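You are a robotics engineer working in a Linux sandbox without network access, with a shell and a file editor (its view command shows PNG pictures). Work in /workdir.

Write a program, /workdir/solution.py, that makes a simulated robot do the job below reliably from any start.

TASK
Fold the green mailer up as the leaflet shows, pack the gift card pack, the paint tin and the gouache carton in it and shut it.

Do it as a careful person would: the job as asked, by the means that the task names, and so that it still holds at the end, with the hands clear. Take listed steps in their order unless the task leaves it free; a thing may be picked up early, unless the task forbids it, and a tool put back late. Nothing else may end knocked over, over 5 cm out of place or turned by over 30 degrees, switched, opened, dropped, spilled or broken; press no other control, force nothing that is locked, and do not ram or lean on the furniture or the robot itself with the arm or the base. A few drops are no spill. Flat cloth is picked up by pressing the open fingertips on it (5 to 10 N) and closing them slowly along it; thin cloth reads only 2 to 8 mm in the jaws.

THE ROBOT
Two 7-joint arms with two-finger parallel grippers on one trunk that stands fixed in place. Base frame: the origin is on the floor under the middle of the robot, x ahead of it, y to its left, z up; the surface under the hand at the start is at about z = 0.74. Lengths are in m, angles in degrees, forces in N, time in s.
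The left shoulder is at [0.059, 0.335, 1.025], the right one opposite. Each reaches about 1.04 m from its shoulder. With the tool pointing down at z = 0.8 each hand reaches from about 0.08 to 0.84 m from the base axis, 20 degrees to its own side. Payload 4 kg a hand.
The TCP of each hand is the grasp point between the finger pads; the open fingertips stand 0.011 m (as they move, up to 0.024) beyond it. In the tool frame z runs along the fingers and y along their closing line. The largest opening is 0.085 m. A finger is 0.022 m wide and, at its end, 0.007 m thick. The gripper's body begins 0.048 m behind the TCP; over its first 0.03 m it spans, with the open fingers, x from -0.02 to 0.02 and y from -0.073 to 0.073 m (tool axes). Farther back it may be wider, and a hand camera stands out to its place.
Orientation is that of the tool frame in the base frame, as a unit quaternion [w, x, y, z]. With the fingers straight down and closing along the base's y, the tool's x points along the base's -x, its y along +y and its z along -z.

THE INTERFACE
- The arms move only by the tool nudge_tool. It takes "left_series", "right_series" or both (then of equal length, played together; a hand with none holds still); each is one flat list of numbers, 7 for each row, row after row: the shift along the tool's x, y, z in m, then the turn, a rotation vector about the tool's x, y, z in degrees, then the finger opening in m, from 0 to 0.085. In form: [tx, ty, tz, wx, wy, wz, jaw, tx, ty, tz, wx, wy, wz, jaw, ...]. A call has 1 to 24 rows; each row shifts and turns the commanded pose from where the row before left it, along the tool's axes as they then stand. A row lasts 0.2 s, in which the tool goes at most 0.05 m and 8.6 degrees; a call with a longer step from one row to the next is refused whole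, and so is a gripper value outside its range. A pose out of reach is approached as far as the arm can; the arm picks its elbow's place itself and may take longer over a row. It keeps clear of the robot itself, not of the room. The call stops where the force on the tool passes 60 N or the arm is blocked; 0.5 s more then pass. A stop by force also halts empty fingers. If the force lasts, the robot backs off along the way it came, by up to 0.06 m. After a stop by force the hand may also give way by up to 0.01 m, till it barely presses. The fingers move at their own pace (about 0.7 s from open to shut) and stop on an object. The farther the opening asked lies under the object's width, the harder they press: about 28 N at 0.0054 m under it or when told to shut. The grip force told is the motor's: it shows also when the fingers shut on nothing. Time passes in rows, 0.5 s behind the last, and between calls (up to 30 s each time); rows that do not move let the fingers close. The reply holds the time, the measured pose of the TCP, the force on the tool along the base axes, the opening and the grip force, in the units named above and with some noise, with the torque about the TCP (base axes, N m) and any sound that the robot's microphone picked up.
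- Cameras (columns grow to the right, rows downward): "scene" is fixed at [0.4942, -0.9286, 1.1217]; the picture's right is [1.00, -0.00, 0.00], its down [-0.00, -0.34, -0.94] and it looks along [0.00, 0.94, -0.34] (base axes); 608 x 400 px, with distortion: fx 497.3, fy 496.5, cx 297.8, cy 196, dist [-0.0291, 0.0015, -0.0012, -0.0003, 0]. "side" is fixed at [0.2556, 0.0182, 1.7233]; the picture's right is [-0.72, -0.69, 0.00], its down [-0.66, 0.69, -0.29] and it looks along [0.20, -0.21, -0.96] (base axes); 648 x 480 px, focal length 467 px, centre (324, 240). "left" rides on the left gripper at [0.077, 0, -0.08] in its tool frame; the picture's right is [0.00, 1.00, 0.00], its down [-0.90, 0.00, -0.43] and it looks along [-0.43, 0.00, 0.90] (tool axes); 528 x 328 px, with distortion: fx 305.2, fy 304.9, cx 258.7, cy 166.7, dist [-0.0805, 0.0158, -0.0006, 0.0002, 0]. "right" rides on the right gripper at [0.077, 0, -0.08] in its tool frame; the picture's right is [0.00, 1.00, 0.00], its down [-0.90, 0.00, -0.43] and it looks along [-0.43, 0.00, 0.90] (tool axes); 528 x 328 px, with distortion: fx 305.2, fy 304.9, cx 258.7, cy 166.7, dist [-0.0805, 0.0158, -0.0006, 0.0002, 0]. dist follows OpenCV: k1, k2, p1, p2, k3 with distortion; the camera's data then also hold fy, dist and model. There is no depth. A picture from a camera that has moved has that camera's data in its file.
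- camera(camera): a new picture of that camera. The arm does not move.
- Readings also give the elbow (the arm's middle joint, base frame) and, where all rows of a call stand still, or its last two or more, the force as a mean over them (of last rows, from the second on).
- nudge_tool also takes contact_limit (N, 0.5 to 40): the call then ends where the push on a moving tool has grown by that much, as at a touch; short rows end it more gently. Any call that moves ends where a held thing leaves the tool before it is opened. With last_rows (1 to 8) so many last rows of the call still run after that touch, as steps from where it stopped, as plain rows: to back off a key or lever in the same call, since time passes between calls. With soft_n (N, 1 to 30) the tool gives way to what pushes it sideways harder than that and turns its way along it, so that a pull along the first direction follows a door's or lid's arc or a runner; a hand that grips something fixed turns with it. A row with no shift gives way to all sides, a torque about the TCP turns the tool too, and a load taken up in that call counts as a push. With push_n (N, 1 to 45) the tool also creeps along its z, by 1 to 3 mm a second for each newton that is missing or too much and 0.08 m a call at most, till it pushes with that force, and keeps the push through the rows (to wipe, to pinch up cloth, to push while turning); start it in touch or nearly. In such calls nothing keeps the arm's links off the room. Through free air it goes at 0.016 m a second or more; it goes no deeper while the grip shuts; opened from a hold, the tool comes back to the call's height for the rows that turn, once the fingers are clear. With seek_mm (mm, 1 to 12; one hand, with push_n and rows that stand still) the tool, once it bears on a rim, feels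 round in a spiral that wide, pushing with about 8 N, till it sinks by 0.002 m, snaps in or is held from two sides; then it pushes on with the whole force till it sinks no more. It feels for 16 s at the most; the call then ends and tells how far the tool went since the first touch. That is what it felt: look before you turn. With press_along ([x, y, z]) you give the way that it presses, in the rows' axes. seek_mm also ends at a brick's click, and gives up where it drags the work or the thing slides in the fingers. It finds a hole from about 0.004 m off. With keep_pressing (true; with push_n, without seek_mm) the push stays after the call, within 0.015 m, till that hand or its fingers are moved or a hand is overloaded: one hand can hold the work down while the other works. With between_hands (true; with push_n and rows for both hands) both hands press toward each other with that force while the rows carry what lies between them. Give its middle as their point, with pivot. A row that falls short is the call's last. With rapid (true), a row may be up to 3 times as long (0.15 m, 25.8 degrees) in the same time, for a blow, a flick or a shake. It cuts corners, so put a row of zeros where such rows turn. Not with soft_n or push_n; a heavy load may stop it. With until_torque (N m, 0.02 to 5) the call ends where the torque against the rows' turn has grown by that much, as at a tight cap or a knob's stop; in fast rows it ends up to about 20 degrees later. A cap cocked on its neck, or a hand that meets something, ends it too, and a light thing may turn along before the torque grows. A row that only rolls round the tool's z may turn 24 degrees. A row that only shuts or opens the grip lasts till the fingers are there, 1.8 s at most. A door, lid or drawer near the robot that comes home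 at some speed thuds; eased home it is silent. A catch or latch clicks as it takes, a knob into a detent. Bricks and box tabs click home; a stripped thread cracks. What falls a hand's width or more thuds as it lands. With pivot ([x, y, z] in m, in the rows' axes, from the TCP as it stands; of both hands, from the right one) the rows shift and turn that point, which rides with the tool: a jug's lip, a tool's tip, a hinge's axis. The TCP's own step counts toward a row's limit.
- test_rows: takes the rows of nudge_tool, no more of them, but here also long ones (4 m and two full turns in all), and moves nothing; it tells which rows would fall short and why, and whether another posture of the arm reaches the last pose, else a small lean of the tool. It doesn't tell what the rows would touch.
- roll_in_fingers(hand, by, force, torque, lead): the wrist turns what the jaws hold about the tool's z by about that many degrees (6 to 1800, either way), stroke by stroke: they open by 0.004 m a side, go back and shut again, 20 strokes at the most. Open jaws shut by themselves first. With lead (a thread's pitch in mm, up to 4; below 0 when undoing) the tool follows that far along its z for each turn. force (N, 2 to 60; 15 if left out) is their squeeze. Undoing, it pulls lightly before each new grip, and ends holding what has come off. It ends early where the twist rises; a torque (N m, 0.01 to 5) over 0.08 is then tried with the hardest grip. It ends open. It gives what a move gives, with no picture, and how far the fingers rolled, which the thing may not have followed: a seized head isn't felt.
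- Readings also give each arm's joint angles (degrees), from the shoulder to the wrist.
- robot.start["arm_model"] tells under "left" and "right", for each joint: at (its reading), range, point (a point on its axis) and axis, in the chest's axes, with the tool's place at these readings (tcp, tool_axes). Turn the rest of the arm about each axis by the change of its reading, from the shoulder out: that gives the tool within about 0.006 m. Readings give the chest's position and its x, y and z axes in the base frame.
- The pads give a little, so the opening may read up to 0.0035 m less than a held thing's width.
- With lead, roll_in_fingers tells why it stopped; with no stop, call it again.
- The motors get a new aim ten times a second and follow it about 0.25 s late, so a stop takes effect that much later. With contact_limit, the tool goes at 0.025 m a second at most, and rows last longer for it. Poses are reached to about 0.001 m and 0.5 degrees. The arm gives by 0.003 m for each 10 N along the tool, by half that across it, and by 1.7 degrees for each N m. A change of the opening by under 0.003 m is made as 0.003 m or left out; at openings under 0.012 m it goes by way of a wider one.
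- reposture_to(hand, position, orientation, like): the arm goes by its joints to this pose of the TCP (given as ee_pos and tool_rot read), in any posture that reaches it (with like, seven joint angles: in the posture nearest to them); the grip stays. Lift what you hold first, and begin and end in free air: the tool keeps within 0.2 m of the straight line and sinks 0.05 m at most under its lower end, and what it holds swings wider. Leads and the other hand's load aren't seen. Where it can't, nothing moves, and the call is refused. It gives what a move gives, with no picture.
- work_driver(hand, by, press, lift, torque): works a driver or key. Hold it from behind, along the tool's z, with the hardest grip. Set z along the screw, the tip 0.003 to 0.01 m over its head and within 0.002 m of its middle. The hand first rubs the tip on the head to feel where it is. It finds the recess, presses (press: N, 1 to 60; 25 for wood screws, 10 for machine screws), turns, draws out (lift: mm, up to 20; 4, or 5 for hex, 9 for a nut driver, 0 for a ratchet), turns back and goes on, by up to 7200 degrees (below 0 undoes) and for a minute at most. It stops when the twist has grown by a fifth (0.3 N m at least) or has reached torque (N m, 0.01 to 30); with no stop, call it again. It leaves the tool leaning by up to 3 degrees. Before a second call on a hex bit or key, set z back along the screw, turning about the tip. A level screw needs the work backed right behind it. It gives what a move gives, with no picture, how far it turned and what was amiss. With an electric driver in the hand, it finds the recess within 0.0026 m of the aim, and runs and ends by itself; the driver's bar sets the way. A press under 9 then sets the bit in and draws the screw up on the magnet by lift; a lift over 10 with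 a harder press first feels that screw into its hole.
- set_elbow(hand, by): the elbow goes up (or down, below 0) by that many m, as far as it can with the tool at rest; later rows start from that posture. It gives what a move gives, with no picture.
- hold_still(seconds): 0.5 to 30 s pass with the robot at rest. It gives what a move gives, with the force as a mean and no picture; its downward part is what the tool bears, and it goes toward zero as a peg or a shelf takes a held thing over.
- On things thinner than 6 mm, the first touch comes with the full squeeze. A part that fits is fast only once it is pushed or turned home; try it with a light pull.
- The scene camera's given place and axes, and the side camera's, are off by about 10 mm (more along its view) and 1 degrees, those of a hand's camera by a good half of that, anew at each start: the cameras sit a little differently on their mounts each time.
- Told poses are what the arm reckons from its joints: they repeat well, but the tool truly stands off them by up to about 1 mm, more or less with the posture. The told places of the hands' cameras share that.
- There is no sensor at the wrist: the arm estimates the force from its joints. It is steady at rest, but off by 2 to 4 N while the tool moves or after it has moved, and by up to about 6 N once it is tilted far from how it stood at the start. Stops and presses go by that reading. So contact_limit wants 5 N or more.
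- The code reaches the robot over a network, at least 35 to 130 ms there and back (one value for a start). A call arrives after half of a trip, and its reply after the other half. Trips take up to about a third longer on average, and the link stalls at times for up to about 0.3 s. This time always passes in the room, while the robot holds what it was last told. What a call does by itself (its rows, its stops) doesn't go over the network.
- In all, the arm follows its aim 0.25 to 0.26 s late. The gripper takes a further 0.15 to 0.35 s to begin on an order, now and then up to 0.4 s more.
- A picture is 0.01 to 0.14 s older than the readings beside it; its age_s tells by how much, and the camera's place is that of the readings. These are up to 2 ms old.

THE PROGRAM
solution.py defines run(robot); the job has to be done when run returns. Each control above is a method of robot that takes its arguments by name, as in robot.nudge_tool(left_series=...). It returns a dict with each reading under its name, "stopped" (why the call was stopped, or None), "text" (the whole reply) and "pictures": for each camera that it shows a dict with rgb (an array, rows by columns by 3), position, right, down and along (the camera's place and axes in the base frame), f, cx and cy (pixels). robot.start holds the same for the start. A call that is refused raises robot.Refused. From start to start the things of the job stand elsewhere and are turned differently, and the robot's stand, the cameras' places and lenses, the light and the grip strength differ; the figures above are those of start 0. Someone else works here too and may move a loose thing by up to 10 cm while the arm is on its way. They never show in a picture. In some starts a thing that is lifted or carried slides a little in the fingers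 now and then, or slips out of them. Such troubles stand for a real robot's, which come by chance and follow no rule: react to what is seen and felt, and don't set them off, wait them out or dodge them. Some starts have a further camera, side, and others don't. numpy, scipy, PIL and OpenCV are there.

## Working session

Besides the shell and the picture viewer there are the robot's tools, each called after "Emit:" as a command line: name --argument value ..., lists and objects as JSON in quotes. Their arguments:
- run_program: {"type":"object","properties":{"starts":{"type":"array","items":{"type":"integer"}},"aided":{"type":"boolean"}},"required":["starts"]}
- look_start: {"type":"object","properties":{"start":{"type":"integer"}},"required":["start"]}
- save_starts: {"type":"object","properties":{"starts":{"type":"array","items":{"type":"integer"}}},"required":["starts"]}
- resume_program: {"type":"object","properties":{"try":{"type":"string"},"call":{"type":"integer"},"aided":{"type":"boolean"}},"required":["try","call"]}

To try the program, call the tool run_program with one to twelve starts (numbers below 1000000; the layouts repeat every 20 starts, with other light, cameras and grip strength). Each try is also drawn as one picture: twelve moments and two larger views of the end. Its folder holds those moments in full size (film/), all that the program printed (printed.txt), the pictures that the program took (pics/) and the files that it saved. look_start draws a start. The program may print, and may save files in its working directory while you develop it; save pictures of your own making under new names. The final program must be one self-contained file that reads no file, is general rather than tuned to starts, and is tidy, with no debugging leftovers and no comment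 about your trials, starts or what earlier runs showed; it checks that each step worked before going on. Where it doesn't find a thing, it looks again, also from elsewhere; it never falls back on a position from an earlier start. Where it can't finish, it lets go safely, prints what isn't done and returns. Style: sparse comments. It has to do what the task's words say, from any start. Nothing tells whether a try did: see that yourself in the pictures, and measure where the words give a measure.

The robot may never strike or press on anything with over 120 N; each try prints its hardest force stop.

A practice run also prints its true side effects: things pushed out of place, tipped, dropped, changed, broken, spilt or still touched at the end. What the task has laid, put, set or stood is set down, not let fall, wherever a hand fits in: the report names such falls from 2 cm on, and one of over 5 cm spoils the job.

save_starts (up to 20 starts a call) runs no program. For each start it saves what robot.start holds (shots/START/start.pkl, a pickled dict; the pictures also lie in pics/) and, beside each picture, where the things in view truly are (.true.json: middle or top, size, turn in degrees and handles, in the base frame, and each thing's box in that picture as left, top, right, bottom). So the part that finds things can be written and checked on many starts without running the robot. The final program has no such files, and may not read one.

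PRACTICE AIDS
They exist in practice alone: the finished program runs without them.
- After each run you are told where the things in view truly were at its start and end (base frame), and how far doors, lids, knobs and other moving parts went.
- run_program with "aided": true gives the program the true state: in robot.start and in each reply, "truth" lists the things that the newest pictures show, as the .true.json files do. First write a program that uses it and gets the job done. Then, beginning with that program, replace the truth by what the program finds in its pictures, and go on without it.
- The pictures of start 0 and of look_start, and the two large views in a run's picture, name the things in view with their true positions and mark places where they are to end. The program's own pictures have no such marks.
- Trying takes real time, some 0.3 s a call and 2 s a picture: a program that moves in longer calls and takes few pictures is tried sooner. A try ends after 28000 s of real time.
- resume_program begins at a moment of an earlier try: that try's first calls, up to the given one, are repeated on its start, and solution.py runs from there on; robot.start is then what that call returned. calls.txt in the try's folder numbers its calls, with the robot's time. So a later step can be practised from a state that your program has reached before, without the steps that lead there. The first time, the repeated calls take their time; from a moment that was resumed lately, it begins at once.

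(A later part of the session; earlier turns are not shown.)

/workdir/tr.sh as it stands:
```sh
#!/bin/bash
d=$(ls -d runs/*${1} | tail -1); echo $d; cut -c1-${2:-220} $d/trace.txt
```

Emit:
run_program --starts '[20,21,22,24,25,26,27,28]' --aided true

```text
start 20: the program ran to its end; ended at 561 s after 297 calls; force stops 0; side effects: none; picture: runs/054_start20/film.png
truly, at the start (base frame, m): green mailer middle [0.42, -0.192, 0.741], turned -130.0 degrees; gift card pack middle [0.451, 0.145, 0.752], turned -82.0 degrees; green mailer inside top [0.423, -0.194, 0.743], turned -130.0 degrees; paint tin middle [0.362, 0.129, 0.752], turned -77.0 degrees; gouache carton middle [0.533, 0.159, 0.753], turned -78.0 degrees; green mailer back wall middle [0.485, -0.247, 0.741], turned to -0.0 degrees (shut 90.0, open 0.0); goods tray middle [0.446, 0.144, 0.745], turned -80.0 degrees; green mailer left back ear middle [0.554, -0.163, 0.741], turned to 0.0 degrees (shut 90.0, open 0.0); green mailer lid middle [0.549, -0.301, 0.741], turned to -0.0 degrees (shut 90.0, open 0.0); green mailer left lid wing middle [0.614, -0.224, 0.741], turned to 0.0 degrees (shut 90.0, open 0.0); green mailer left outer wall middle [0.497, -0.1, 0.741], turned to -0.0 degrees (shut 90.0, open 0.0); green mailer right back ear middle [0.414, -0.329, 0.741], turned to 0.0 degrees (shut 90.0, open 0.0); green mailer left wall top middle [0.52, -0.073, 0.741], turned to 0.0 degrees (shut 90.0, open 0.0); green mailer right lid wing middle [0.485, -0.378, 0.741], turned to 0.0 degrees (shut 90.0, open 0.0); green mailer front wall middle [0.355, -0.137, 0.741], turned to 0.0 degrees (shut 90.0, open 0.0); green mailer right outer wall middle [0.343, -0.283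, 0.741], turned to -0.0 degrees (shut 90.0, open 0.0)
truly, at the end (base frame, m): green mailer middle [0.423, -0.21, 0.741], turned -90.0 degrees; gift card pack middle [0.42, -0.214, 0.768], turned -90.0 degrees; green mailer inside top [0.427, -0.21, 0.743], turned -90.0 degrees; paint tin middle [0.422, -0.209, 0.751], turned -180.0 degrees; gouache carton middle [0.42, -0.217, 0.785], turned -90.0 degrees; green mailer left wall top middle [0.424, -0.125, 0.805], turned to 89.1 degrees (shut 90.0, open 0.0); green mailer left outer wall middle [0.424, -0.122, 0.773], turned to 89.6 degrees (shut 90.0, open 0.0); green mailer right wall top middle [0.423, -0.296, 0.805], turned to 88.2 degrees (shut 90.0, open 0.0); green mailer left front ear middle [0.393, -0.125, 0.772], turned to 89.5 degrees (shut 90.0, open 0.0); green mailer left inner wall middle [0.424, -0.129, 0.774], turned to 90.3 degrees (shut 90.0, open 0.0); green mailer left lid wing middle [0.425, -0.137, 0.779], turned to 98.8 degrees (shut 90.0, open 0.0); green mailer left back ear middle [0.453, -0.125, 0.771], turned to 89.5 degrees (shut 90.0, open 0.0); green mailer right front ear middle [0.393, -0.295, 0.772], turned to 89.5 degrees (shut 90.0, open 0.0); goods tray middle [0.446, 0.144, 0.745], turned -80.0 degrees; green mailer right outer wall middle [0.423, -0.299, 0.773], turned to 89.6 degrees (shut 90.0, open 0.0); green mailer right lid wing middle [0.424, -0.284, 0.779], turned to 98.8 degrees (shut 90.0, open 0.0)
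truly, parts that move: green mailer back wall turns from 90 (shut) to 0 (open) degrees: -0 at the start, -0 to 161.9 on the way, 90.7 at the end; green mailer left back ear turns from 90 (shut) to 0 (open) degrees: 0 at the start, -76.6 to 152.4 on the way, 89.5 at the end; green mailer lid turns from 90 (shut) to 0 (open) degrees: -0 at the start, -59.5 to 91.5 on the way, 91.4 at the end; green mailer left lid wing turns from 90 (shut) to 0 (open) degrees: 0 at the start, 0 to 172 on the way, 98.8 at the end; green mailer left outer wall turns from 90 (shut) to 0 (open) degrees: -0 at the start, -0 to 90.4 on the way, 89.6 at the end; green mailer right back ear turns from 90 (shut) to 0 (open) degrees: 0 at the start, -76.6 to 156.4 on the way, 89.5 at the end; green mailer left wall top turns from 90 (shut) to 0 (open) degrees: 0 at the start, 0 to 99.6 on the way, 89.1 at the end; green mailer right lid wing turns from 90 (shut) to 0 (open) degrees: 0 at the start, 0 to 172 on the way, 98.8 at the end
Stopped, as the lid is not shut. Not done: shut the lid
END | box 0,3,0 llw=99 rlw=99 pain [-1 2 11] -90 0 gift [4 0 28] 0 0 goua [7 0 45] 0 0

start 21: the program ran to its end; ended at 542 s after 299 calls; force stops 0; side effects: none; picture: runs/054_start21/film.png
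truly, at the start (base frame, m): green mailer middle [0.475, -0.233, 0.741], turned -41.0 degrees; gift card pack middle [0.485, 0.167, 0.752], turned -80.0 degrees; green mailer inside top [0.478, -0.23, 0.743], turned -41.0 degrees; paint tin middle [0.397, 0.149, 0.752], turned -75.0 degrees; gouache carton middle [0.566, 0.184, 0.753], turned -76.0 degrees; green mailer back wall middle [0.531, -0.169, 0.741], turned to -0.0 degrees (shut 90.0, open 0.0); green mailer front wall middle [0.419, -0.297, 0.741], turned to 0.0 degrees (shut 90.0, open 0.0); green mailer right outer wall middle [0.565, -0.313, 0.741], turned to -0.0 degrees (shut 90.0, open 0.0); goods tray middle [0.48, 0.166, 0.745], turned -78.0 degrees; green mailer right back ear middle [0.612, -0.242, 0.741], turned to 0.0 degrees (shut 90.0, open 0.0); green mailer left outer wall middle [0.385, -0.154, 0.741], turned to -0.0 degrees (shut 90.0, open 0.0); green mailer right front ear middle [0.501, -0.368, 0.741], turned to -0.0 degrees (shut 90.0, open 0.0); green mailer right wall top middle [0.591, -0.336, 0.741], turned to 0.0 degrees (shut 90.0, open 0.0); green mailer left back ear middle [0.449, -0.098, 0.741], turned to 0.0 degrees (shut 90.0, open 0.0); green mailer left front ear middle [0.338, -0.225, 0.741], turned to -0.0 degrees (shut 90.0, open 0.0); green mailer lid middle [0.587, -0.106, 0.741], turned to -0.0 degrees (shut 90.0, open 0.0)
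truly, at the end (base frame, m): green mailer middle [0.422, -0.208, 0.741], turned -90.0 degrees; gift card pack middle [0.421, -0.213, 0.768], turned -90.0 degrees; green mailer inside top [0.426, -0.208, 0.743], turned -90.0 degrees; paint tin middle [0.421, -0.209, 0.751], turned -180.0 degrees; gouache carton middle [0.421, -0.217, 0.785], turned -90.0 degrees; green mailer left wall top middle [0.422, -0.122, 0.804], turned to 92.8 degrees (shut 90.0, open 0.0); green mailer left outer wall middle [0.422, -0.119, 0.773], turned to 89.6 degrees (shut 90.0, open 0.0); green mailer left front ear middle [0.392, -0.122, 0.772], turned to 89.5 degrees (shut 90.0, open 0.0); green mailer left inner wall middle [0.422, -0.126, 0.773], turned to 86.5 degrees (shut 90.0, open 0.0); green mailer left lid wing middle [0.424, -0.134, 0.779], turned to 98.1 degrees (shut 90.0, open 0.0); green mailer right wall top middle [0.422, -0.293, 0.805], turned to 89.1 degrees (shut 90.0, open 0.0); green mailer left back ear middle [0.452, -0.122, 0.771], turned to 89.5 degrees (shut 90.0, open 0.0); green mailer right outer wall middle [0.422, -0.296, 0.773], turned to 89.6 degrees (shut 90.0, open 0.0); green mailer right lid wing middle [0.424, -0.282, 0.779], turned to 96.7 degrees (shut 90.0, open 0.0); green mailer right inner wall middle [0.422, -0.289, 0.774], turned to 90.3 degrees (shut 90.0, open 0.0); green mailer lid middle [0.423, -0.208, 0.802], turned to 91.5 degrees (shut 90.0, open 0.0)
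truly, parts that move: green mailer back wall turns from 90 (shut) to 0 (open) degrees: -0 at the start, -0 to 162 on the way, 91 at the end; green mailer front wall turns from 90 (shut) to 0 (open) degrees: 0 at the start, 0 to 104.9 on the way, 89.4 at the end; green mailer right outer wall turns from 90 (shut) to 0 (open) degrees: -0 at the start, -0 to 90.4 on the way, 89.6 at the end; green mailer right back ear turns from 90 (shut) to 0 (open) degrees: 0 at the start, -76.8 to 154.8 on the way, 89.5 at the end; green mailer left outer wall turns from 90 (shut) to 0 (open) degrees: -0 at the start, -0 to 90.4 on the way, 89.6 at the end; green mailer right front ear turns from 90 (shut) to 0 (open) degrees: -0 at the start, -0 to 156.2 on the way, 89.5 at the end; green mailer right wall top turns from 90 (shut) to 0 (open) degrees: 0 at the start, 0 to 98.7 on the way, 89.1 at the end; green mailer left back ear turns from 90 (shut) to 0 (open) degrees: 0 at the start, -76.8 to 154.9 on the way, 89.5 at the end
Stopped, as the lid is not shut. Not done: shut the lid
END | box -2,2,0 llw=98 rlw=97 pain [-1 1 11] -90 0 gift [3 1 28] 0 0 goua [7 1 45] 0 0

start 22: the program ran to its end; ended at 519 s after 280 calls; force stops 0; side effects: none; picture: runs/054_start22/film.png
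truly, at the start (base frame, m): green mailer middle [0.355, -0.181, 0.741], turned -97.0 degrees; gift card pack middle [0.396, 0.165, 0.752], turned -93.0 degrees; green mailer inside top [0.359, -0.181, 0.743], turned -97.0 degrees; paint tin middle [0.306, 0.166, 0.752], turned -88.0 degrees; gouache carton middle [0.479, 0.163, 0.753], turned -89.0 degrees; green mailer lid middle [0.523, -0.203, 0.741], turned to -0.0 degrees (shut 90.0, open 0.0); green mailer back wall middle [0.44, -0.192, 0.741], turned to -0.0 degrees (shut 90.0, open 0.0); green mailer left lid wing middle [0.536, -0.103, 0.741], turned to 0.0 degrees (shut 90.0, open 0.0); green mailer tuck flap middle [0.603, -0.213, 0.741], turned to -0.0 degrees (shut 90.0, open 0.0); green mailer left back ear middle [0.453, -0.084, 0.741], turned to 0.0 degrees (shut 90.0, open 0.0); green mailer right lid wing middle [0.511, -0.302, 0.741], turned to 0.0 degrees (shut 90.0, open 0.0); green mailer right back ear middle [0.425, -0.299, 0.741], turned to 0.0 degrees (shut 90.0, open 0.0); green mailer left outer wall middle [0.371, -0.062, 0.741], turned to -0.0 degrees (shut 90.0, open 0.0); goods tray middle [0.391, 0.165, 0.745], turned -91.0 degrees; green mailer right outer wall middle [0.34, -0.3, 0.741], turned to -0.0 degrees (shut 90.0, open 0.0); green mailer left wall top middle [0.375, -0.027, 0.741], turned to 0.0 degrees (shut 90.0, open 0.0)
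truly, at the end (base frame, m): green mailer middle [0.421, -0.205, 0.741], turned -90.0 degrees; gift card pack middle [0.42, -0.211, 0.768], turned -91.0 degrees; green mailer inside top [0.425, -0.205, 0.743], turned -90.0 degrees; paint tin middle [0.424, -0.207, 0.751], turned -180.0 degrees; gouache carton middle [0.42, -0.215, 0.785], turned -90.0 degrees; green mailer left wall top middle [0.421, -0.12, 0.804], turned to 92.9 degrees (shut 90.0, open 0.0); green mailer left outer wall middle [0.421, -0.116, 0.773], turned to 89.6 degrees (shut 90.0, open 0.0); green mailer left front ear middle [0.39, -0.12, 0.772], turned to 89.5 degrees (shut 90.0, open 0.0); green mailer left lid wing middle [0.422, -0.131, 0.779], turned to 97.9 degrees (shut 90.0, open 0.0); green mailer left inner wall middle [0.421, -0.123, 0.773], turned to 86.4 degrees (shut 90.0, open 0.0); green mailer right wall top middle [0.421, -0.29, 0.804], turned to 92.3 degrees (shut 90.0, open 0.0); green mailer left back ear middle [0.45, -0.12, 0.771], turned to 89.5 degrees (shut 90.0, open 0.0); green mailer right front ear middle [0.39, -0.29, 0.772], turned to 89.5 degrees (shut 90.0, open 0.0); green mailer right outer wall middle [0.421, -0.293, 0.773], turned to 89.6 degrees (shut 90.0, open 0.0); green mailer right lid wing middle [0.422, -0.279, 0.779], turned to 97.7 degrees (shut 90.0, open 0.0); green mailer right inner wall middle [0.421, -0.286, 0.773], turned to 87.0 degrees (shut 90.0, open 0.0)
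truly, parts that move: green mailer lid turns from 90 (shut) to 0 (open) degrees: -0 at the start, -59.8 to 91.4 on the way, 91.4 at the end; green mailer back wall turns from 90 (shut) to 0 (open) degrees: -0 at the start, -0 to 162 on the way, 91.1 at the end; green mailer left lid wing turns from 90 (shut) to 0 (open) degrees: 0 at the start, 0 to 172 on the way, 97.9 at the end; green mailer tuck flap turns from 90 (shut) to 0 (open) degrees: -0 at the start, -0.6 to 115.6 on the way, 88.2 at the end; green mailer left back ear turns from 90 (shut) to 0 (open) degrees: 0 at the start, -76.8 to 155.3 on the way, 89.5 at the end; green mailer right lid wing turns from 90 (shut) to 0 (open) degrees: 0 at the start, 0 to 171.7 on the way, 97.7 at the end; green mailer right back ear turns from 90 (shut) to 0 (open) degrees: 0 at the start, -76.8 to 151.8 on the way, 89.5 at the end; green mailer left outer wall turns from 90 (shut) to 0 (open) degrees: -0 at the start, -0 to 90.4 on the way, 89.6 at the end
Stopped, as the lid is not shut. Not done: shut the lid
END | box -5,1,0 llw=98 rlw=98 pain [-3 4 11] -90 0 gift [1 0 28] -1 0 goua [5 0 45] 0 0

start 24: the program ran to its end; ended at 528 s after 274 calls; force stops 0; side effects: none; picture: runs/054_start24/film.png
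truly, at the start (base frame, m): green mailer middle [0.453, -0.18, 0.741], turned -98.0 degrees; gift card pack middle [0.484, 0.228, 0.752], turned -92.0 degrees; green mailer inside top [0.457, -0.181, 0.743], turned -98.0 degrees; paint tin middle [0.394, 0.227, 0.752], turned -87.0 degrees; gouache carton middle [0.567, 0.228, 0.753], turned -88.0 degrees; green mailer back wall middle [0.538, -0.192, 0.741], turned to -0.0 degrees (shut 90.0, open 0.0); green mailer right back ear middle [0.521, -0.3, 0.741], turned to 0.0 degrees (shut 90.0, open 0.0); goods tray middle [0.479, 0.228, 0.745], turned -90.0 degrees; green mailer lid middle [0.621, -0.204, 0.741], turned to -0.0 degrees (shut 90.0, open 0.0); green mailer left back ear middle [0.551, -0.084, 0.741], turned to 0.0 degrees (shut 90.0, open 0.0); green mailer right outer wall middle [0.437, -0.299, 0.741], turned to -0.0 degrees (shut 90.0, open 0.0); green mailer left outer wall middle [0.469, -0.061, 0.741], turned to -0.0 degrees (shut 90.0, open 0.0); green mailer front wall middle [0.369, -0.169, 0.741], turned to 0.0 degrees (shut 90.0, open 0.0); green mailer right lid wing middle [0.607, -0.303, 0.741], turned to 0.0 degrees (shut 90.0, open 0.0); green mailer right wall top middle [0.432, -0.334, 0.741], turned to 0.0 degrees (shut 90.0, open 0.0); green mailer left lid wing middle [0.635, -0.104, 0.741], turned to 0.0 degrees (shut 90.0, open 0.0)
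truly, at the end (base frame, m): green mailer middle [0.422, -0.207, 0.741], turned -90.0 degrees; gift card pack middle [0.421, -0.21, 0.768], turned -91.0 degrees; green mailer inside top [0.426, -0.207, 0.743], turned -90.0 degrees; paint tin middle [0.425, -0.208, 0.751], turned -179.0 degrees; gouache carton middle [0.421, -0.208, 0.785], turned -90.0 degrees; green mailer left wall top middle [0.422, -0.122, 0.804], turned to 92.9 degrees (shut 90.0, open 0.0); green mailer left outer wall middle [0.422, -0.118, 0.773], turned to 89.6 degrees (shut 90.0, open 0.0); green mailer left front ear middle [0.392, -0.122, 0.772], turned to 89.5 degrees (shut 90.0, open 0.0); green mailer left lid wing middle [0.424, -0.133, 0.779], turned to 97.2 degrees (shut 90.0, open 0.0); green mailer left inner wall middle [0.422, -0.126, 0.773], turned to 86.5 degrees (shut 90.0, open 0.0); green mailer right wall top middle [0.423, -0.292, 0.804], turned to 92.4 degrees (shut 90.0, open 0.0); green mailer left back ear middle [0.452, -0.122, 0.771], turned to 89.5 degrees (shut 90.0, open 0.0); green mailer right front ear middle [0.392, -0.292, 0.772], turned to 89.5 degrees (shut 90.0, open 0.0); green mailer right outer wall middle [0.423, -0.295, 0.773], turned to 89.6 degrees (shut 90.0, open 0.0); green mailer right lid wing middle [0.424, -0.281, 0.779], turned to 98.2 degrees (shut 90.0, open 0.0); green mailer right inner wall middle [0.423, -0.288, 0.773], turned to 86.9 degrees (shut 90.0, open 0.0)
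truly, parts that move: green mailer back wall turns from 90 (shut) to 0 (open) degrees: -0 at the start, -0 to 161.7 on the way, 90.7 at the end; green mailer right back ear turns from 90 (shut) to 0 (open) degrees: 0 at the start, -76 to 156.3 on the way, 89.5 at the end; green mailer lid turns from 90 (shut) to 0 (open) degrees: -0 at the start, -59.5 to 91.4 on the way, 91.4 at the end; green mailer left back ear turns from 90 (shut) to 0 (open) degrees: 0 at the start, -76 to 156.8 on the way, 89.5 at the end; green mailer right outer wall turns from 90 (shut) to 0 (open) degrees: -0 at the start, -0 to 90.4 on the way, 89.6 at the end; green mailer left outer wall turns from 90 (shut) to 0 (open) degrees: -0 at the start, -0 to 90.4 on the way, 89.6 at the end; green mailer front wall turns from 90 (shut) to 0 (open) degrees: 0 at the start, 0 to 105.1 on the way, 89.3 at the end; green mailer right lid wing turns from 90 (shut) to 0 (open) degrees: 0 at the start, 0 to 171.1 on the way, 98.2 at the end
The mailer is folded, packed and shut.
END | box -3,2,0 llw=97 rlw=98 pain [-2 5 11] -89 0 gift [0 1 28] -1 0 goua [-2 1 45] 0 0

start 25: the program ran to its end; ended at 542 s after 296 calls; force stops 0; side effects: none; picture: runs/054_start25/film.png
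truly, at the start (base frame, m): green mailer middle [0.522, -0.192, 0.741], turned -134.0 degrees; gift card pack middle [0.507, 0.229, 0.752], turned -81.0 degrees; green mailer inside top [0.525, -0.194, 0.743], turned -134.0 degrees; paint tin middle [0.418, 0.212, 0.752], turned -76.0 degrees; gouache carton middle [0.588, 0.244, 0.753], turned -77.0 degrees; goods tray middle [0.502, 0.228, 0.745], turned -79.0 degrees; green mailer front wall middle [0.461, -0.133, 0.741], turned to 0.0 degrees (shut 90.0, open 0.0); green mailer back wall middle [0.584, -0.251, 0.741], turned to -0.0 degrees (shut 90.0, open 0.0); green mailer right outer wall middle [0.44, -0.279, 0.741], turned to -0.0 degrees (shut 90.0, open 0.0); green mailer right front ear middle [0.387, -0.213, 0.741], turned to -0.0 degrees (shut 90.0, open 0.0); green mailer left outer wall middle [0.605, -0.105, 0.741], turned to -0.0 degrees (shut 90.0, open 0.0); green mailer right back ear middle [0.508, -0.328, 0.741], turned to 0.0 degrees (shut 90.0, open 0.0); green mailer left front ear middle [0.536, -0.055, 0.741], turned to -0.0 degrees (shut 90.0, open 0.0); green mailer right wall top middle [0.416, -0.304, 0.741], turned to 0.0 degrees (shut 90.0, open 0.0); green mailer left back ear middle [0.658, -0.171, 0.741], turned to 0.0 degrees (shut 90.0, open 0.0); green mailer left wall top middle [0.629, -0.08, 0.741], turned to 0.0 degrees (shut 90.0, open 0.0)
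truly, at the end (base frame, m): green mailer middle [0.421, -0.209, 0.741], turned -90.0 degrees; gift card pack middle [0.418, -0.211, 0.768], turned -89.0 degrees; green mailer inside top [0.425, -0.209, 0.743], turned -90.0 degrees; paint tin middle [0.425, -0.208, 0.751], turned -179.0 degrees; gouache carton middle [0.421, -0.212, 0.785], turned -89.0 degrees; green mailer left wall top middle [0.421, -0.124, 0.805], turned to 87.5 degrees (shut 90.0, open 0.0); green mailer left outer wall middle [0.421, -0.12, 0.773], turned to 89.6 degrees (shut 90.0, open 0.0); green mailer left inner wall middle [0.421, -0.127, 0.774], turned to 91.9 degrees (shut 90.0, open 0.0); green mailer left front ear middle [0.39, -0.124, 0.772], turned to 89.5 degrees (shut 90.0, open 0.0); green mailer left lid wing middle [0.422, -0.134, 0.779], turned to 95.8 degrees (shut 90.0, open 0.0); green mailer right wall top middle [0.422, -0.294, 0.805], turned to 89.7 degrees (shut 90.0, open 0.0); green mailer left back ear middle [0.45, -0.123, 0.771], turned to 89.5 degrees (shut 90.0, open 0.0); green mailer right front ear middle [0.391, -0.294, 0.772], turned to 89.5 degrees (shut 90.0, open 0.0); green mailer right outer wall middle [0.422, -0.297, 0.773], turned to 89.6 degrees (shut 90.0, open 0.0); green mailer right lid wing middle [0.423, -0.283, 0.779], turned to 97.7 degrees (shut 90.0, open 0.0); green mailer right inner wall middle [0.421, -0.29, 0.774], turned to 89.6 degrees (shut 90.0, open 0.0)
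truly, parts that move: green mailer front wall turns from 90 (shut) to 0 (open) degrees: 0 at the start, 0 to 104.7 on the way, 89.3 at the end; green mailer back wall turns from 90 (shut) to 0 (open) degrees: -0 at the start, -0 to 162 on the way, 90.9 at the end; green mailer right outer wall turns from 90 (shut) to 0 (open) degrees: -0 at the start, -0.1 to 90.4 on the way, 89.6 at the end; green mailer right front ear turns from 90 (shut) to 0 (open) degrees: -0 at the start, -0 to 155.5 on the way, 89.5 at the end; green mailer left outer wall turns from 90 (shut) to 0 (open) degrees: -0 at the start, -0 to 90.4 on the way, 89.6 at the end; green mailer right back ear turns from 90 (shut) to 0 (open) degrees: 0 at the start, -76.9 to 150.8 on the way, 89.5 at the end; green mailer left front ear turns from 90 (shut) to 0 (open) degrees: -0 at the start, -0 to 156.3 on the way, 89.5 at the end; green mailer right wall top turns from 90 (shut) to 0 (open) degrees: 0 at the start, 0 to 98.1 on the way, 89.7 at the end
Stopped, as the lid is not shut. Not done: shut the lid
END | box -1,1,0 llw=96 rlw=98 pain [-2 5 11] -89 0 gift [1 -2 28] 1 0 goua [2 1 45] 1 0

start 26: the program ran to its end; ended at 525 s after 288 calls; force stops 0; side effects: none; picture: runs/054_start26/film.png
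truly, at the start (base frame, m): green mailer middle [0.446, -0.133, 0.741], turned -118.0 degrees; gift card pack middle [0.448, 0.2, 0.752], turned -111.0 degrees; green mailer inside top [0.45, -0.135, 0.743], turned -118.0 degrees; paint tin middle [0.363, 0.23, 0.752], turned -106.0 degrees; gouache carton middle [0.526, 0.172, 0.753], turned -107.0 degrees; goods tray middle [0.443, 0.201, 0.745], turned -109.0 degrees; green mailer back wall middle [0.522, -0.174, 0.741], turned to -0.0 degrees (shut 90.0, open 0.0); green mailer left back ear middle [0.572, -0.077, 0.741], turned to 0.0 degrees (shut 90.0, open 0.0); green mailer left outer wall middle [0.503, -0.028, 0.741], turned to -0.0 degrees (shut 90.0, open 0.0); green mailer lid middle [0.595, -0.214, 0.741], turned to -0.0 degrees (shut 90.0, open 0.0); green mailer left lid wing middle [0.643, -0.125, 0.741], turned to 0.0 degrees (shut 90.0, open 0.0); green mailer left wall top middle [0.52, 0.003, 0.741], turned to 0.0 degrees (shut 90.0, open 0.0); green mailer right back ear middle [0.469, -0.269, 0.741], turned to 0.0 degrees (shut 90.0, open 0.0); green mailer left inner wall middle [0.536, 0.033, 0.741], turned to 0.0 degrees (shut 90.0, open 0.0); green mailer front wall middle [0.371, -0.093, 0.741], turned to 0.0 degrees (shut 90.0, open 0.0); green mailer left front ear middle [0.424, 0.002, 0.741], turned to -0.0 degrees (shut 90.0, open 0.0)
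truly, at the end (base frame, m): green mailer middle [0.423, -0.208, 0.741], turned -90.0 degrees; gift card pack middle [0.421, -0.214, 0.768], turned -90.0 degrees; green mailer inside top [0.427, -0.208, 0.743], turned -90.0 degrees; paint tin middle [0.423, -0.21, 0.751], turned 179.0 degrees; gouache carton middle [0.42, -0.219, 0.785], turned -90.0 degrees; green mailer left wall top middle [0.423, -0.123, 0.804], turned to 92.9 degrees (shut 90.0, open 0.0); green mailer left outer wall middle [0.423, -0.119, 0.773], turned to 89.6 degrees (shut 90.0, open 0.0); green mailer left front ear middle [0.393, -0.123, 0.772], turned to 89.5 degrees (shut 90.0, open 0.0); green mailer left inner wall middle [0.423, -0.126, 0.773], turned to 86.5 degrees (shut 90.0, open 0.0); green mailer left lid wing middle [0.424, -0.134, 0.779], turned to 98.7 degrees (shut 90.0, open 0.0); green mailer right wall top middle [0.422, -0.293, 0.804], turned to 92.1 degrees (shut 90.0, open 0.0); green mailer left back ear middle [0.453, -0.123, 0.771], turned to 89.5 degrees (shut 90.0, open 0.0); green mailer right front ear middle [0.392, -0.293, 0.772], turned to 89.5 degrees (shut 90.0, open 0.0); green mailer right outer wall middle [0.422, -0.296, 0.773], turned to 89.6 degrees (shut 90.0, open 0.0); green mailer right lid wing middle [0.424, -0.282, 0.779], turned to 97.8 degrees (shut 90.0, open 0.0); green mailer right inner wall middle [0.422, -0.289, 0.773], turned to 87.3 degrees (shut 90.0, open 0.0)
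truly, parts that move: green mailer back wall turns from 90 (shut) to 0 (open) degrees: -0 at the start, -0 to 162.1 on the way, 90.9 at the end; green mailer left back ear turns from 90 (shut) to 0 (open) degrees: 0 at the start, -77.2 to 156.8 on the way, 89.5 at the end; green mailer left outer wall turns from 90 (shut) to 0 (open) degrees: -0 at the start, -0 to 90.4 on the way, 89.6 at the end; green mailer lid turns from 90 (shut) to 0 (open) degrees: -0 at the start, -59.9 to 91.5 on the way, 91.5 at the end; green mailer left lid wing turns from 90 (shut) to 0 (open) degrees: 0 at the start, 0 to 172 on the way, 98.7 at the end; green mailer left wall top turns from 90 (shut) to 0 (open) degrees: 0 at the start, 0 to 99.7 on the way, 92.9 at the end; green mailer right back ear turns from 90 (shut) to 0 (open) degrees: 0 at the start, -77.2 to 152.4 on the way, 89.5 at the end; green mailer left inner wall turns from 90 (shut) to 0 (open) degrees: 0 at the start, 0 to 110.2 on the way, 86.5 at the end
Stopped, as the lid is not shut. Not done: shut the lid
END | box -2,3,0 llw=99 rlw=98 pain [0 3 11] -91 0 gift [4 1 28] 0 0 goua [9 0 45] 0 0

start 27: the program ran to its end; ended at 516 s after 280 calls; force stops 0; side effects: none; picture: runs/054_start27/film.png
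truly, at the start (base frame, m): green mailer middle [0.366, -0.242, 0.741], turned -91.0 degrees; gift card pack middle [0.443, 0.134, 0.752], turned -83.0 degrees; green mailer inside top [0.37, -0.242, 0.743], turned -91.0 degrees; paint tin middle [0.354, 0.119, 0.752], turned -78.0 degrees; gouache carton middle [0.525, 0.147, 0.753], turned -79.0 degrees; goods tray middle [0.438, 0.133, 0.745], turned -81.0 degrees; green mailer back wall middle [0.451, -0.243, 0.741], turned to -0.0 degrees (shut 90.0, open 0.0); green mailer lid middle [0.535, -0.244, 0.741], turned to -0.0 degrees (shut 90.0, open 0.0); green mailer right back ear middle [0.448, -0.352, 0.741], turned to 0.0 degrees (shut 90.0, open 0.0); green mailer right lid wing middle [0.534, -0.344, 0.741], turned to 0.0 degrees (shut 90.0, open 0.0); green mailer left back ear middle [0.451, -0.134, 0.741], turned to 0.0 degrees (shut 90.0, open 0.0); green mailer left lid wing middle [0.537, -0.144, 0.741], turned to 0.0 degrees (shut 90.0, open 0.0); green mailer tuck flap middle [0.615, -0.245, 0.741], turned to -0.0 degrees (shut 90.0, open 0.0); green mailer right outer wall middle [0.364, -0.362, 0.741], turned to -0.0 degrees (shut 90.0, open 0.0); green mailer right wall top middle [0.364, -0.397, 0.741], turned to 0.0 degrees (shut 90.0, open 0.0); green mailer left outer wall middle [0.367, -0.122, 0.741], turned to -0.0 degrees (shut 90.0, open 0.0)
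truly, at the end (base frame, m): green mailer middle [0.418, -0.205, 0.741], turned -90.0 degrees; gift card pack middle [0.418, -0.172, 0.768], turned -88.0 degrees; green mailer inside top [0.422, -0.205, 0.743], turned -90.0 degrees; paint tin middle [0.423, -0.206, 0.751], turned -180.0 degrees; gouache carton middle [0.424, -0.238, 0.774], turned -91.0 degrees; green mailer left wall top middle [0.418, -0.12, 0.804], turned to 93.0 degrees (shut 90.0, open 0.0); green mailer left lid wing middle [0.417, -0.128, 0.783], turned to 88.7 degrees (shut 90.0, open 0.0); green mailer left outer wall middle [0.418, -0.117, 0.773], turned to 89.6 degrees (shut 90.0, open 0.0); green mailer left inner wall middle [0.418, -0.124, 0.773], turned to 86.5 degrees (shut 90.0, open 0.0); green mailer left front ear middle [0.387, -0.12, 0.772], turned to 89.5 degrees (shut 90.0, open 0.0); green mailer left back ear middle [0.447, -0.12, 0.771], turned to 89.5 degrees (shut 90.0, open 0.0); green mailer right wall top middle [0.419, -0.29, 0.805], turned to 90.3 degrees (shut 90.0, open 0.0); green mailer right lid wing middle [0.418, -0.283, 0.783], turned to 87.9 degrees (shut 90.0, open 0.0); green mailer right front ear middle [0.388, -0.29, 0.772], turned to 89.5 degrees (shut 90.0, open 0.0); green mailer right outer wall middle [0.419, -0.294, 0.773], turned to 89.6 degrees (shut 90.0, open 0.0); green mailer right inner wall middle [0.419, -0.287, 0.773], turned to 90.1 degrees (shut 90.0, open 0.0)
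truly, parts that move: green mailer back wall turns from 90 (shut) to 0 (open) degrees: -0 at the start, -0 to 162 on the way, 91 at the end; green mailer lid turns from 90 (shut) to 0 (open) degrees: -0 at the start, -59.7 to 87.2 on the way, 87.1 at the end; green mailer right back ear turns from 90 (shut) to 0 (open) degrees: 0 at the start, -76.8 to 150.3 on the way, 89.5 at the end; green mailer right lid wing turns from 90 (shut) to 0 (open) degrees: 0 at the start, 0 to 171 on the way, 87.9 at the end; green mailer left back ear turns from 90 (shut) to 0 (open) degrees: 0 at the start, -76.8 to 154.8 on the way, 89.5 at the end; green mailer left lid wing turns from 90 (shut) to 0 (open) degrees: 0 at the start, 0 to 172 on the way, 88.7 at the end; green mailer tuck flap turns from 90 (shut) to 0 (open) degrees: -0 at the start, -0.4 to 115.7 on the way, 92.4 at the end; green mailer right outer wall turns from 90 (shut) to 0 (open) degrees: -0 at the start, -0 to 90.4 on the way, 89.6 at the end
The mailer is folded, packed and shut.
END | box -5,-2,0 llw=89 rlw=88 pain [-4 3 11] -90 0 gift [-38 -2 28] 2 0 goua [28 4 34] -1 29

start 28: the program ran to its end; ended at 260 s after 137 calls; force stops 1, the hardest at 60 N; side effects: none; picture: runs/054_start28/film.png
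truly, at the start (base frame, m): green mailer middle [0.476, -0.147, 0.741], turned -61.0 degrees; gift card pack middle [0.527, 0.204, 0.752], turned -111.0 degrees; green mailer inside top [0.48, -0.145, 0.743], turned -61.0 degrees; paint tin middle [0.442, 0.233, 0.752], turned -106.0 degrees; gouache carton middle [0.606, 0.177, 0.753], turned -107.0 degrees; goods tray middle [0.523, 0.205, 0.745], turned -109.0 degrees; green mailer right outer wall middle [0.535, -0.252, 0.741], turned to -0.0 degrees (shut 90.0, open 0.0); green mailer right front ear middle [0.456, -0.283, 0.741], turned to -0.0 degrees (shut 90.0, open 0.0); green mailer right wall top middle [0.552, -0.283, 0.741], turned to 0.0 degrees (shut 90.0, open 0.0); green mailer front wall middle [0.402, -0.189, 0.741], turned to 0.0 degrees (shut 90.0, open 0.0); green mailer right back ear middle [0.603, -0.201, 0.741], turned to 0.0 degrees (shut 90.0, open 0.0); green mailer right inner wall middle [0.569, -0.313, 0.741], turned to 0.0 degrees (shut 90.0, open 0.0); green mailer back wall middle [0.551, -0.106, 0.741], turned to -0.0 degrees (shut 90.0, open 0.0); green mailer right lid wing middle [0.673, -0.152, 0.741], turned to 0.0 degrees (shut 90.0, open 0.0); green mailer left front ear middle [0.35, -0.093, 0.741], turned to -0.0 degrees (shut 90.0, open 0.0); green mailer left outer wall middle [0.418, -0.042, 0.741], turned to -0.0 degrees (shut 90.0, open 0.0)
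truly, at the end (base frame, m): green mailer middle [0.39, -0.346, 0.741], turned -90.0 degrees; gift card pack middle [0.527, 0.204, 0.752], turned -111.0 degrees; green mailer inside top [0.394, -0.346, 0.743], turned -90.0 degrees; paint tin middle [0.442, 0.233, 0.752], turned -106.0 degrees; gouache carton middle [0.606, 0.177, 0.753], turned -107.0 degrees; green mailer left wall top middle [0.39, -0.261, 0.805], turned to 76.9 degrees (shut 90.0, open 0.0); green mailer left inner wall middle [0.39, -0.265, 0.775], turned to 102.3 degrees (shut 90.0, open 0.0); green mailer left outer wall middle [0.39, -0.258, 0.773], turned to 89.7 degrees (shut 90.0, open 0.0); green mailer right wall top middle [0.39, -0.431, 0.805], turned to 89.0 degrees (shut 90.0, open 0.0); green mailer left front ear middle [0.359, -0.261, 0.772], turned to 89.5 degrees (shut 90.0, open 0.0); green mailer left back ear middle [0.421, -0.261, 0.772], turned to 89.5 degrees (shut 90.0, open 0.0); green mailer right lid wing middle [0.473, -0.446, 0.85], turned to 0.5 degrees (shut 90.0, open 0.0); green mailer left lid wing middle [0.473, -0.246, 0.849], turned to 0.1 degrees (shut 90.0, open 0.0); green mailer right inner wall middle [0.39, -0.427, 0.774], turned to 90.4 degrees (shut 90.0, open 0.0); green mailer right outer wall middle [0.39, -0.435, 0.773], turned to 89.6 degrees (shut 90.0, open 0.0); green mailer right back ear middle [0.421, -0.431, 0.772], turned to 89.5 degrees (shut 90.0, open 0.0)
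truly, parts that move: green mailer right outer wall turns from 90 (shut) to 0 (open) degrees: -0 at the start, -0 to 90.4 on the way, 89.6 at the end; green mailer right front ear turns from 90 (shut) to 0 (open) degrees: -0 at the start, -0 to 152.6 on the way, 89.5 at the end; green mailer right wall top turns from 90 (shut) to 0 (open) degrees: 0 at the start, 0 to 98.2 on the way, 89 at the end; green mailer front wall turns from 90 (shut) to 0 (open) degrees: 0 at the start, 0 to 104.6 on the way, 89.7 at the end; green mailer right back ear turns from 90 (shut) to 0 (open) degrees: 0 at the start, -76.7 to 154 on the way, 89.5 at the end; green mailer right inner wall turns from 90 (shut) to 0 (open) degrees: 0 at the start, 0 to 110.2 on the way, 90.4 at the end; green mailer back wall turns from 90 (shut) to 0 (open) degrees: -0 at the start, -0 to 162 on the way, 88.2 at the end; green mailer right lid wing turns from 90 (shut) to 0 (open) degrees: 0 at the start, 0 to 0.6 on the way, 0.5 at the end
Stopped, as a move fell short: stopped in row 2 (left hand): the force on the tool passed its limit at 60 N (the readings are from after the stop); the commanded pose is now the measured one. Not done: roll the left side; fold the lid's wings and flap; pack the goods; shut the lid
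END | box 1,-0,0 liw=102 lwt=77 pain [-578 52 12] -16 0 gift [-549 137 12] -21 0 goua [-522 216 13] -17 0
```

```bash
cd /workdir; for s in 20 21 22 24 25 26 27; do echo == $s; grep -E "FIT (sight|shut)" runs/054_start$s/trace.txt | tail -2; done; echo; ./tr.sh 054_start28 200 | tail -25; echo; grep -n -E "pick|put_in|pack|shut|bring" runs/054_start27/trace.txt | cut -c1-200 | sed -n '20,100p'
```

```text
== 20
 FIT sight:524 share 0.67 shift [-0.6 2.7] 0.1 truth-fit [0.6 0.3] -0.1
 FIT sight:526 share 0.67 shift [9.1 -6. ] 4.1 truth-fit [0.6 0.4] -0.1
== 21
 FIT sight:524 share 0.69 shift [-3.9 1.6] 0.1 truth-fit [1.9 0.4] -0.1
 FIT sight:526 share 0.68 shift [14.5 -7.6] 0.0 truth-fit [2. 0.4] -0.0
== 22
 FIT sight:524 share 0.69 shift [-6.3 -0.6] -0.0 truth-fit [1.3 1.6] 0.0
 FIT sight:526 share 0.68 shift [12.8 -9. ] 4.0 truth-fit [1.4 1.7] 0.0
== 24
 FIT sight:524 share 0.79 shift [0.1 2.5] -0.8 truth-fit [-1.1 -0.3] 0.8
 FIT sight:524 share 0.76 shift [-5.1 2.3] -0.2 truth-fit [2.1 -0.3] 0.2
== 25
 FIT sight:524 share 0.70 shift [-3.1 0.6] 0.3 truth-fit [2.1 0.4] -0.3
 FIT sight:526 share 0.70 shift [15.3 -8.6] 0.3 truth-fit [2.1 0.4] -0.3
== 26
 FIT sight:524 share 0.70 shift [-3.5 2.2] -0.1 truth-fit [1.5 0.8] 0.1
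 FIT sight:526 share 0.70 shift [15. -7.] -0.1 truth-fit [1.5 0.8] 0.1
== 27
 FIT sight:524 share 0.83 shift [1.2 1.6] 0.2 truth-fit [-1.2 0. ] -0.2
 FIT sight:524 share 0.70 shift [-5.3 -2.3] 0.2 truth-fit [0.3 0.3] -0.2

[115] t=227.2 roll_side:701 | l [-198 -6 22] w=0.0 | r w=9.6 | box 3,-0,0 tilt 11 
[116] t=228.2 roll_side:702 | l [-190 -7 37] w=0.0 | r [86 0 34] w=9.6 | box 1,-1,0 tilt 1 liw=7 low=19 lwt=8
[117] t=231.6 roll_side:703 | l [-107 -6 109] w=0.0 | r w=9.6 | box 2,-1,0 liw=6 low=76 lwt=7
[118] t=233.5 roll_side:704 | l [-85 -7 93] w=30.0 | r w=9.6 | box 2,-1,0 liw=8 lwt=9
[119] t=235.5 roll_side:707 | l [-74 -7 75] w=57.3 | r w=9.6 | box 2,-1,0 liw=14 lwt=30
[120] t=236.9 roll_side:707 | l [-69 -6 68] w=57.3 | r w=9.6 | box 2,-1,0 liw=12 lwt=51
[121] t=238.3 roll_side:707 | l [-66 -6 58] w=52.5 | r w=9.6 | box 2,-1,0 liw=12 lwt=74
[122] t=239.5 roll_side:707 | l [-67 -6 49] w=45.1 | r w=9.6 | box 2,-1,0 liw=10 lwt=95
[123] t=240.7 roll_side:707 | l [-69 -7 41] e=[1 -1 3] w=40.3 | r w=9.6 | box 1,-1,0 liw=23 lwt=100
[124] t=241.9 roll_side:707 | l [-71 -7 28] w=36.6 | r w=9.6 | box 1,-1,0 liw=42 lwt=100
[125] t=243.1 roll_side:707 | l [-74 -7 19] w=31.8 | r w=9.6 | box 1,-1,0 liw=54 lwt=99
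[126] t=244.5 lock_side:720 | l [-72 -7 13] w=35.2 | r w=9.6 | box 1,-1,0 liw=54 lwt=99
[127] t=246.1 lock_side:721 | l [-80 -5 14] e=[-3 1 2] w=9.2 | r e=[5 1 1] w=9.6 | box 5,-0,0 liw=111 lwt=69
[128] t=248.0 lock_side:724 | l [-82 -5 14] e=[3 0 10] F=[2 1 12] w=9.2 | r e=[3 1 1] w=9.6 | box 3,-0,0 liw=110 lwt=70
[129] t=249.2 lock_side:724 | l [-82 -5 14] e=[2 0 14] F=[-1 1 18] w=9.2 | r w=9.6 | box 3,-0,0 liw=110 lwt=70
[130] t=250.2 lock_side:724 | l [-82 -5 14] e=[2 0 17] F=[-3 0 22] w=9.2 | r w=9.6 | box 3,-0,0 liw=110 lwt=70
[131] t=251.3 lock_side:724 | l [-82 -5 14] e=[3 0 20] F=[-4 -1 25] w=9.2 | r w=9.6 | box 3,-0,0 liw=109 lwt=71
[132] t=252.3 lock_side:724 | l [-82 -5 14] e=[3 1 23] F=[-6 -2 30] w=9.2 | r e=[3 1 1] w=9.6 | box 3,-0,0 liw=109 lwt=71
 NOTE 133 ['stopped in row 2 (left hand): the force on the tool passed its limit at 60 N (the readings are from after the stop); the commanded pose is now the mea']
[133] t=253.2 lock_side:720 | l [-85 -5 3] e=[-2 1 -7] w=15.2 | r w=9.6 | box 1,-0,0 liw=103 lwt=76
[134] t=254.6 withdraw:1004 | l [-84 -5 3] w=31.1 | box 1,-0,0 liw=103 lwt=76
[135] t=256.4 withdraw:1005 | l [-84 -6 84] w=31.1 | box 1,-0,0 liw=102 lwt=77
[136] t=258.1 withdraw:1004 | r [86 1 36] w=25.2 | box 1,-0,0 liw=102 lwt=77
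[137] t=259.9 withdraw:1005 | r [86 0 115] w=25.2 | box 1,-0,0 liw=102 lwt=77
END | box 1,-0,0 liw=102 lwt=77 pain [-578 52 12] -16 0 gift [-549 137 12] -21 0 goua [-522 216 13] -17 0

198: ITEM pack:946 paint tin match 0.95 at [0.426 -0.21 ] -180 truth-fit [3. -0. 11.] 0 tilt 0
199:[212] t=421.1 pack:947 | l [-190 -56 106] w=57.3 pain [0 3 11] -90 0 gift [-344 23 12] 7 0 goua [-357 105 13] 11 0
202: ITEM seek:872 gift card pack match 0.90 at [0.444 0.133] -82 truth-fit [-1.1 -0.4 12. ] -1 tilt 0
203:[216] t=428.0 pick:886 | l [-342 22 117] w=78.5 pain [0 3 11] -90 0 gift [-344 23 12] 7 0 goua [-357 105 13] 11 0
204: ITEM pick:888 gift card pack match 0.93 at [0.442 0.133] -84 truth-fit [-0.9 1.1 12. ] 1 tilt 0
205:[218] t=429.2 pick:886 | l [-343 20 47] w=78.5 pain [0 3 11] -90 0 gift [-344 23 12] 7 0 goua [-357 105 13] 11 0
206: ITEM pick:888 gift card pack match 0.93 at [0.442 0.134] -82 truth-fit [0.6 0.9 12. ] -1 tilt 0
207:[220] t=430.2 pick:892 | l [-345 21 40] w=78.5 pain [0 3 11] -90 0 gift [-344 23 12] 7 0 goua [-357 105 13] 11 0
208:[221] t=431.8 pick:893 | l [-345 20 16] w=78.5 pain [0 3 11] -90 0 gift [-344 23 12] 7 0 goua [-357 105 13] 11 0
209:[222] t=433.8 pick:894 | l [-345 20 10] w=54.0 pain [0 3 11] -90 0 gift [-343 21 12] 9 0 goua [-357 105 13] 11 0
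210:[223] t=435.2 put_in:918 | l [-345 20 44] w=54.0 pain [0 3 11] -90 0 gift [-343 20 46] 9 0 goua [-357 105 13] 11 0
211:[224] t=436.8 put_in:918 | l [-189 -57 50] w=54.0 pain [0 3 11] -90 0 gift [-187 -56 48] 0 2 goua [-357 105 13] 11 0
212: FIT put_in:920 share 0.60 shift [-2. -0.6] 0.1 truth-fit [-0. -0.4] -0.1
213:[226] t=439.9 put_in:921 | l [0 -3 85] w=54.0 pain [0 3 11] -90 0 gift [2 -2 83] 0 2 goua [-357 105 13] 11 0
214: FIT put_in:923 share 0.54 shift [-1.9 -0.5] 0.0 truth-fit [-0.1 -0.5] -0.0
215:[228] t=442.6 put_in:930 | l [0 -3 35] w=54.0 pain [0 3 11] -90 0 gift [2 -2 33] 0 2 goua [-357 105 13] 11 0
216:[229] t=444.4 put_in:930 | l [0 -3 30] e=[0 -1 8] w=54.0 pain [0 3 11] -90 0 gift [3 -2 28] 0 1 goua [-357 105 13] 11 0
217:[230] t=445.9 put_in:932 | l [0 -3 32] w=61.2 pain [0 3 11] -90 0 gift [3 -3 28] 0 0 goua [-357 105 13] 11 0
218:[231] t=446.7 pack:944 | l [0 -3 72] w=61.2 pain [0 3 11] -90 0 gift [3 -3 28] 0 0 goua [-357 105 13] 11 0
219:[232] t=447.8 pack:945 | l [0 -30 106] w=61.2 pain [0 3 11] -90 0 gift [3 -3 28] 0 0 goua [-357 105 13] 11 0
220: ITEM pack:946 gift card pack match 0.83 at [0.416 -0.212] -88 truth-fit [1.6 1.4 28. ] -2 tilt 0
221:[234] t=450.5 pack:947 | l [-190 -55 107] w=61.2 pain [0 3 11] -90 0 gift [3 -3 28] 0 0 goua [-357 105 13] 11 0
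225:[238] t=456.6 pick:886 | l [-356 104 116] e=[-1 0 3] w=50.5 pain [0 3 11] -90 0 gift [3 -3 28] 0 0 goua [-357 105 13] 11 0
226: ITEM pick:888 gouache carton match 0.85 at [0.524 0.145] -78 truth-fit [-1.9 0.9 13. ] -1 tilt 0
227:[240] t=457.8 pick:886 | l [-356 104 46] e=[0 0 3] w=50.5 pain [0 3 11] -90 0 gift [3 -3 28] 0 0 goua [-357 105 13] 11 0
228: ITEM pick:888 gouache carton match 0.80 at [0.524 0.145] -78 truth-fit [-1.9 0.9 13. ] -1 tilt 0
229:[242] t=458.8 pick:892 | l [-356 103 38] e=[-1 -1 3] w=50.5 pain [0 3 11] -90 0 gift [3 -3 28] 0 0 goua [-357 105 13] 11 0
230:[243] t=460.4 pick:893 | l [-357 103 15] e=[-1 -1 3] w=50.5 pain [0 3 11] -90 0 gift [3 -3 28] 0 0 goua [-357 105 13] 11 0
231:[244] t=461.9 pick:894 | l [-357 103 12] e=[-1 -1 3] w=25.5 pain [0 3 11] -90 0 gift [3 -3 28] 0 0 goua [-356 104 13] 13 0
232:[245] t=463.4 put_in:918 | l [-357 104 46] w=25.5 pain [0 3 11] -90 0 gift [3 -3 28] 0 0 goua [-356 104 47] 13 0
233:[246] t=465.1 put_in:918 | l [-191 -55 51] w=25.5 pain [0 3 11] -90 0 gift [3 -3 28] 0 0 goua [-190 -55 52] 1 0
234: FIT put_in:920 share 0.66 shift [-2.1 -0.6] 0.1 truth-fit [0.1 -0.4] -0.1
235:[248] t=467.7 put_in:921 | l [0 0 84] w=25.5 pain [0 3 11] -90 0 gift [3 -3 28] 0 0 goua [1 0 86] 0 0
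236: FIT put_in:923 share 0.57 shift [-1.8 -0.5] -0.0 truth-fit [-0.2 -0.5] 0.0
237:[250] t=470.4 put_in:930 | l [0 -1 51] w=25.5 pain [0 3 11] -90 0 gift [3 -3 28] 0 0 goua [1 0 53] 0 0
238:[251] t=472.6 put_in:930 | l [0 0 44] e=[1 0 6] w=25.5 pain [0 3 11] -90 0 gift [3 -3 28] 0 0 goua [1 1 46] 0 0
239:[252] t=474.0 put_in:932 | l [0 0 45] w=32.8 pain [0 3 11] -90 0 gift [3 -3 28] 0 0 goua [1 1 45] 0 0
240:[253] t=474.7 pack:944 | l [-1 -1 65] w=32.8 pain [0 3 11] -90 0 gift [3 -3 28] 0 0 goua [1 1 45] 0 0
241:[254] t=476.0 pack:945 | l [-1 -31 105] w=32.8 pain [0 3 11] -90 0 gift [3 -3 28] 0 0 goua [1 1 45] 0 0
242: ITEM pack:946 gouache carton match 0.76 at [0.42 -0.216] -90 truth-fit [-5. 1. 45.] 0 tilt 0
243:[256] t=478.1 pack:947 | l [-191 -55 105] w=32.8 pain [0 3 11] -90 0 gift [3 -3 28] 0 0 goua [1 1 45] 0 0
244:[257] t=479.0 bring_home:856 | r [149 -46 175] w=85.0 | box -2,-1,0 llw=98 rlw=97
245: FIT bring_home:857 share 0.62 shift [-2. -0.6] 0.1 truth-fit [-0. -0.4] -0.1
246:[259] t=483.4 shut:979 | l [-94 -11 66] w=20.0 | box -2,-1,0 llw=98 l=-30 rlw=97
247:[260] t=485.0 shut:980 | l [-94 -10 58] e=[0 0 6] F=[-4 0 13] w=20.8 | box -2,-1,0 llw=98 l=-30 rlw=97
248:[261] t=486.4 shut:982 | l e=[0 0 6] F=[-3 0 13] w=20.8 | r [148 70 235] w=45.2 | box -2,-1,0 llw=98 l=-30 rlw=97 tf=49
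249:[262] t=488.3 shut:983 | l e=[0 0 6] F=[-4 0 14] w=20.8 | r [-2 126 190] w=45.2 | box -2,-1,0 llw=98 l=-30 rlw=97 tf=49
250:[264] t=495.6 shut:984 | l e=[0 0 6] F=[-3 0 13] w=20.8 | r [-1 -13 134] w=45.5 | box -2,-1,0 llw=98 l=34 rlw=97 tf=88
251:[265] t=497.0 shut:987 | l e=[0 0 6] F=[-3 0 13] w=20.8 | r [-1 -18 112] w=45.5 | box -2,-1,0 llw=98 l=45 rlw=97 tf=102
252:[266] t=498.2 shut:987 | l e=[0 0 6] F=[-3 0 13] w=20.8 | r [-1 -17 99] e=[-1 -3 1] w=46.0 | box -2,-1,0 llw=98 l=52 rlw=97 tf=113
253:[267] t=500.0 shut:987 | l e=[0 0 6] F=[-3 0 13] w=20.8 | r [-1 -19 91] w=44.7 | box -2,-1,0 llw=98 l=56 rlw=97 tf=116
255:[268] t=501.4 shut:987 | l e=[0 0 7] w=20.0 | r [-2 -22 87] w=45.2 | box -1,-2,0 llw=98 l=60 rlw=97 tf=115
256:[269] t=502.4 shut:987 | l [-94 -10 58] e=[0 0 6] F=[-5 -2 14] w=20.8 | r [-1 -22 87] w=45.5 | box -1,-2,0 llw=98 l=60 rlw=97 tf=114
257:[270] t=503.1 shut:987 | l e=[0 0 6] F=[-5 -2 14] w=20.8 | r [-1 -26 82] F=[-1 -1 5] w=45.5 | box -1,-1,0 llw=98 l=67 rlw=97 tf=110
258:[271] t=504.0 shut:987 | l e=[0 0 6] F=[-3 -1 13] w=20.8 | r [-1 -28 78] F=[-1 -3 7] w=45.5 | box -1,-1,0 llw=98 l=73 rlw=97 tf=105
259:[272] t=505.4 shut:988 | l e=[0 1 6] F=[-3 -1 14] w=20.8 | r [0 -38 73] w=62.5 | box -1,-1,0 llw=93 l=78 rlw=90 tf=100
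260:[273] t=506.3 shut:990 | l e=[1 1 6] F=[-2 -2 14] w=20.8 | r [0 -39 70] F=[1 0 7] w=62.8 | box -1,-1,0 llw=93 l=84 rlw=89 tf=96
261:[274] t=507.2 shut:990 | l e=[1 1 6] F=[-3 -1 13] w=20.8 | r [0 -38 68] e=[0 2 4] F=[2 2 11] w=63.5 | box -1,-1,0 llw=92 l=85 rlw=88 tf=94
262:[275] t=508.2 shut:990 | l e=[1 1 6] F=[-3 -1 14] w=20.8 | r [0 -34 65] e=[0 5 6] F=[3 5 15] w=64.8 | box -1,-1,0 llw=91 l=86 rlw=88 tf=93
263:[276] t=511.1 shut:991 | l e=[1 1 6] F=[-3 -1 14] w=20.8 | r [0 -35 64] e=[0 4 6] F=[3 4 14] w=64.5 | box -1,-1,0 llw=89 l=87 rlw=88 tf=92
264:[277] t=513.0 shut:992 | l e=[1 1 6] F=[-3 -1 14] w=20.8 | r [0 -40 112] w=62.0 | box -1,-1,0 llw=89 l=87 rlw=88 tf=92
265:[278] t=514.4 shut:994 | l [-156 -10 130] w=20.0 | box -5,-2,0 llw=89 l=87 rlw=88 tf=92
266:[279] t=516.1 shut:995 | r [151 -44 174] w=85.0 | box -5,-2,0 llw=89 rlw=88
```

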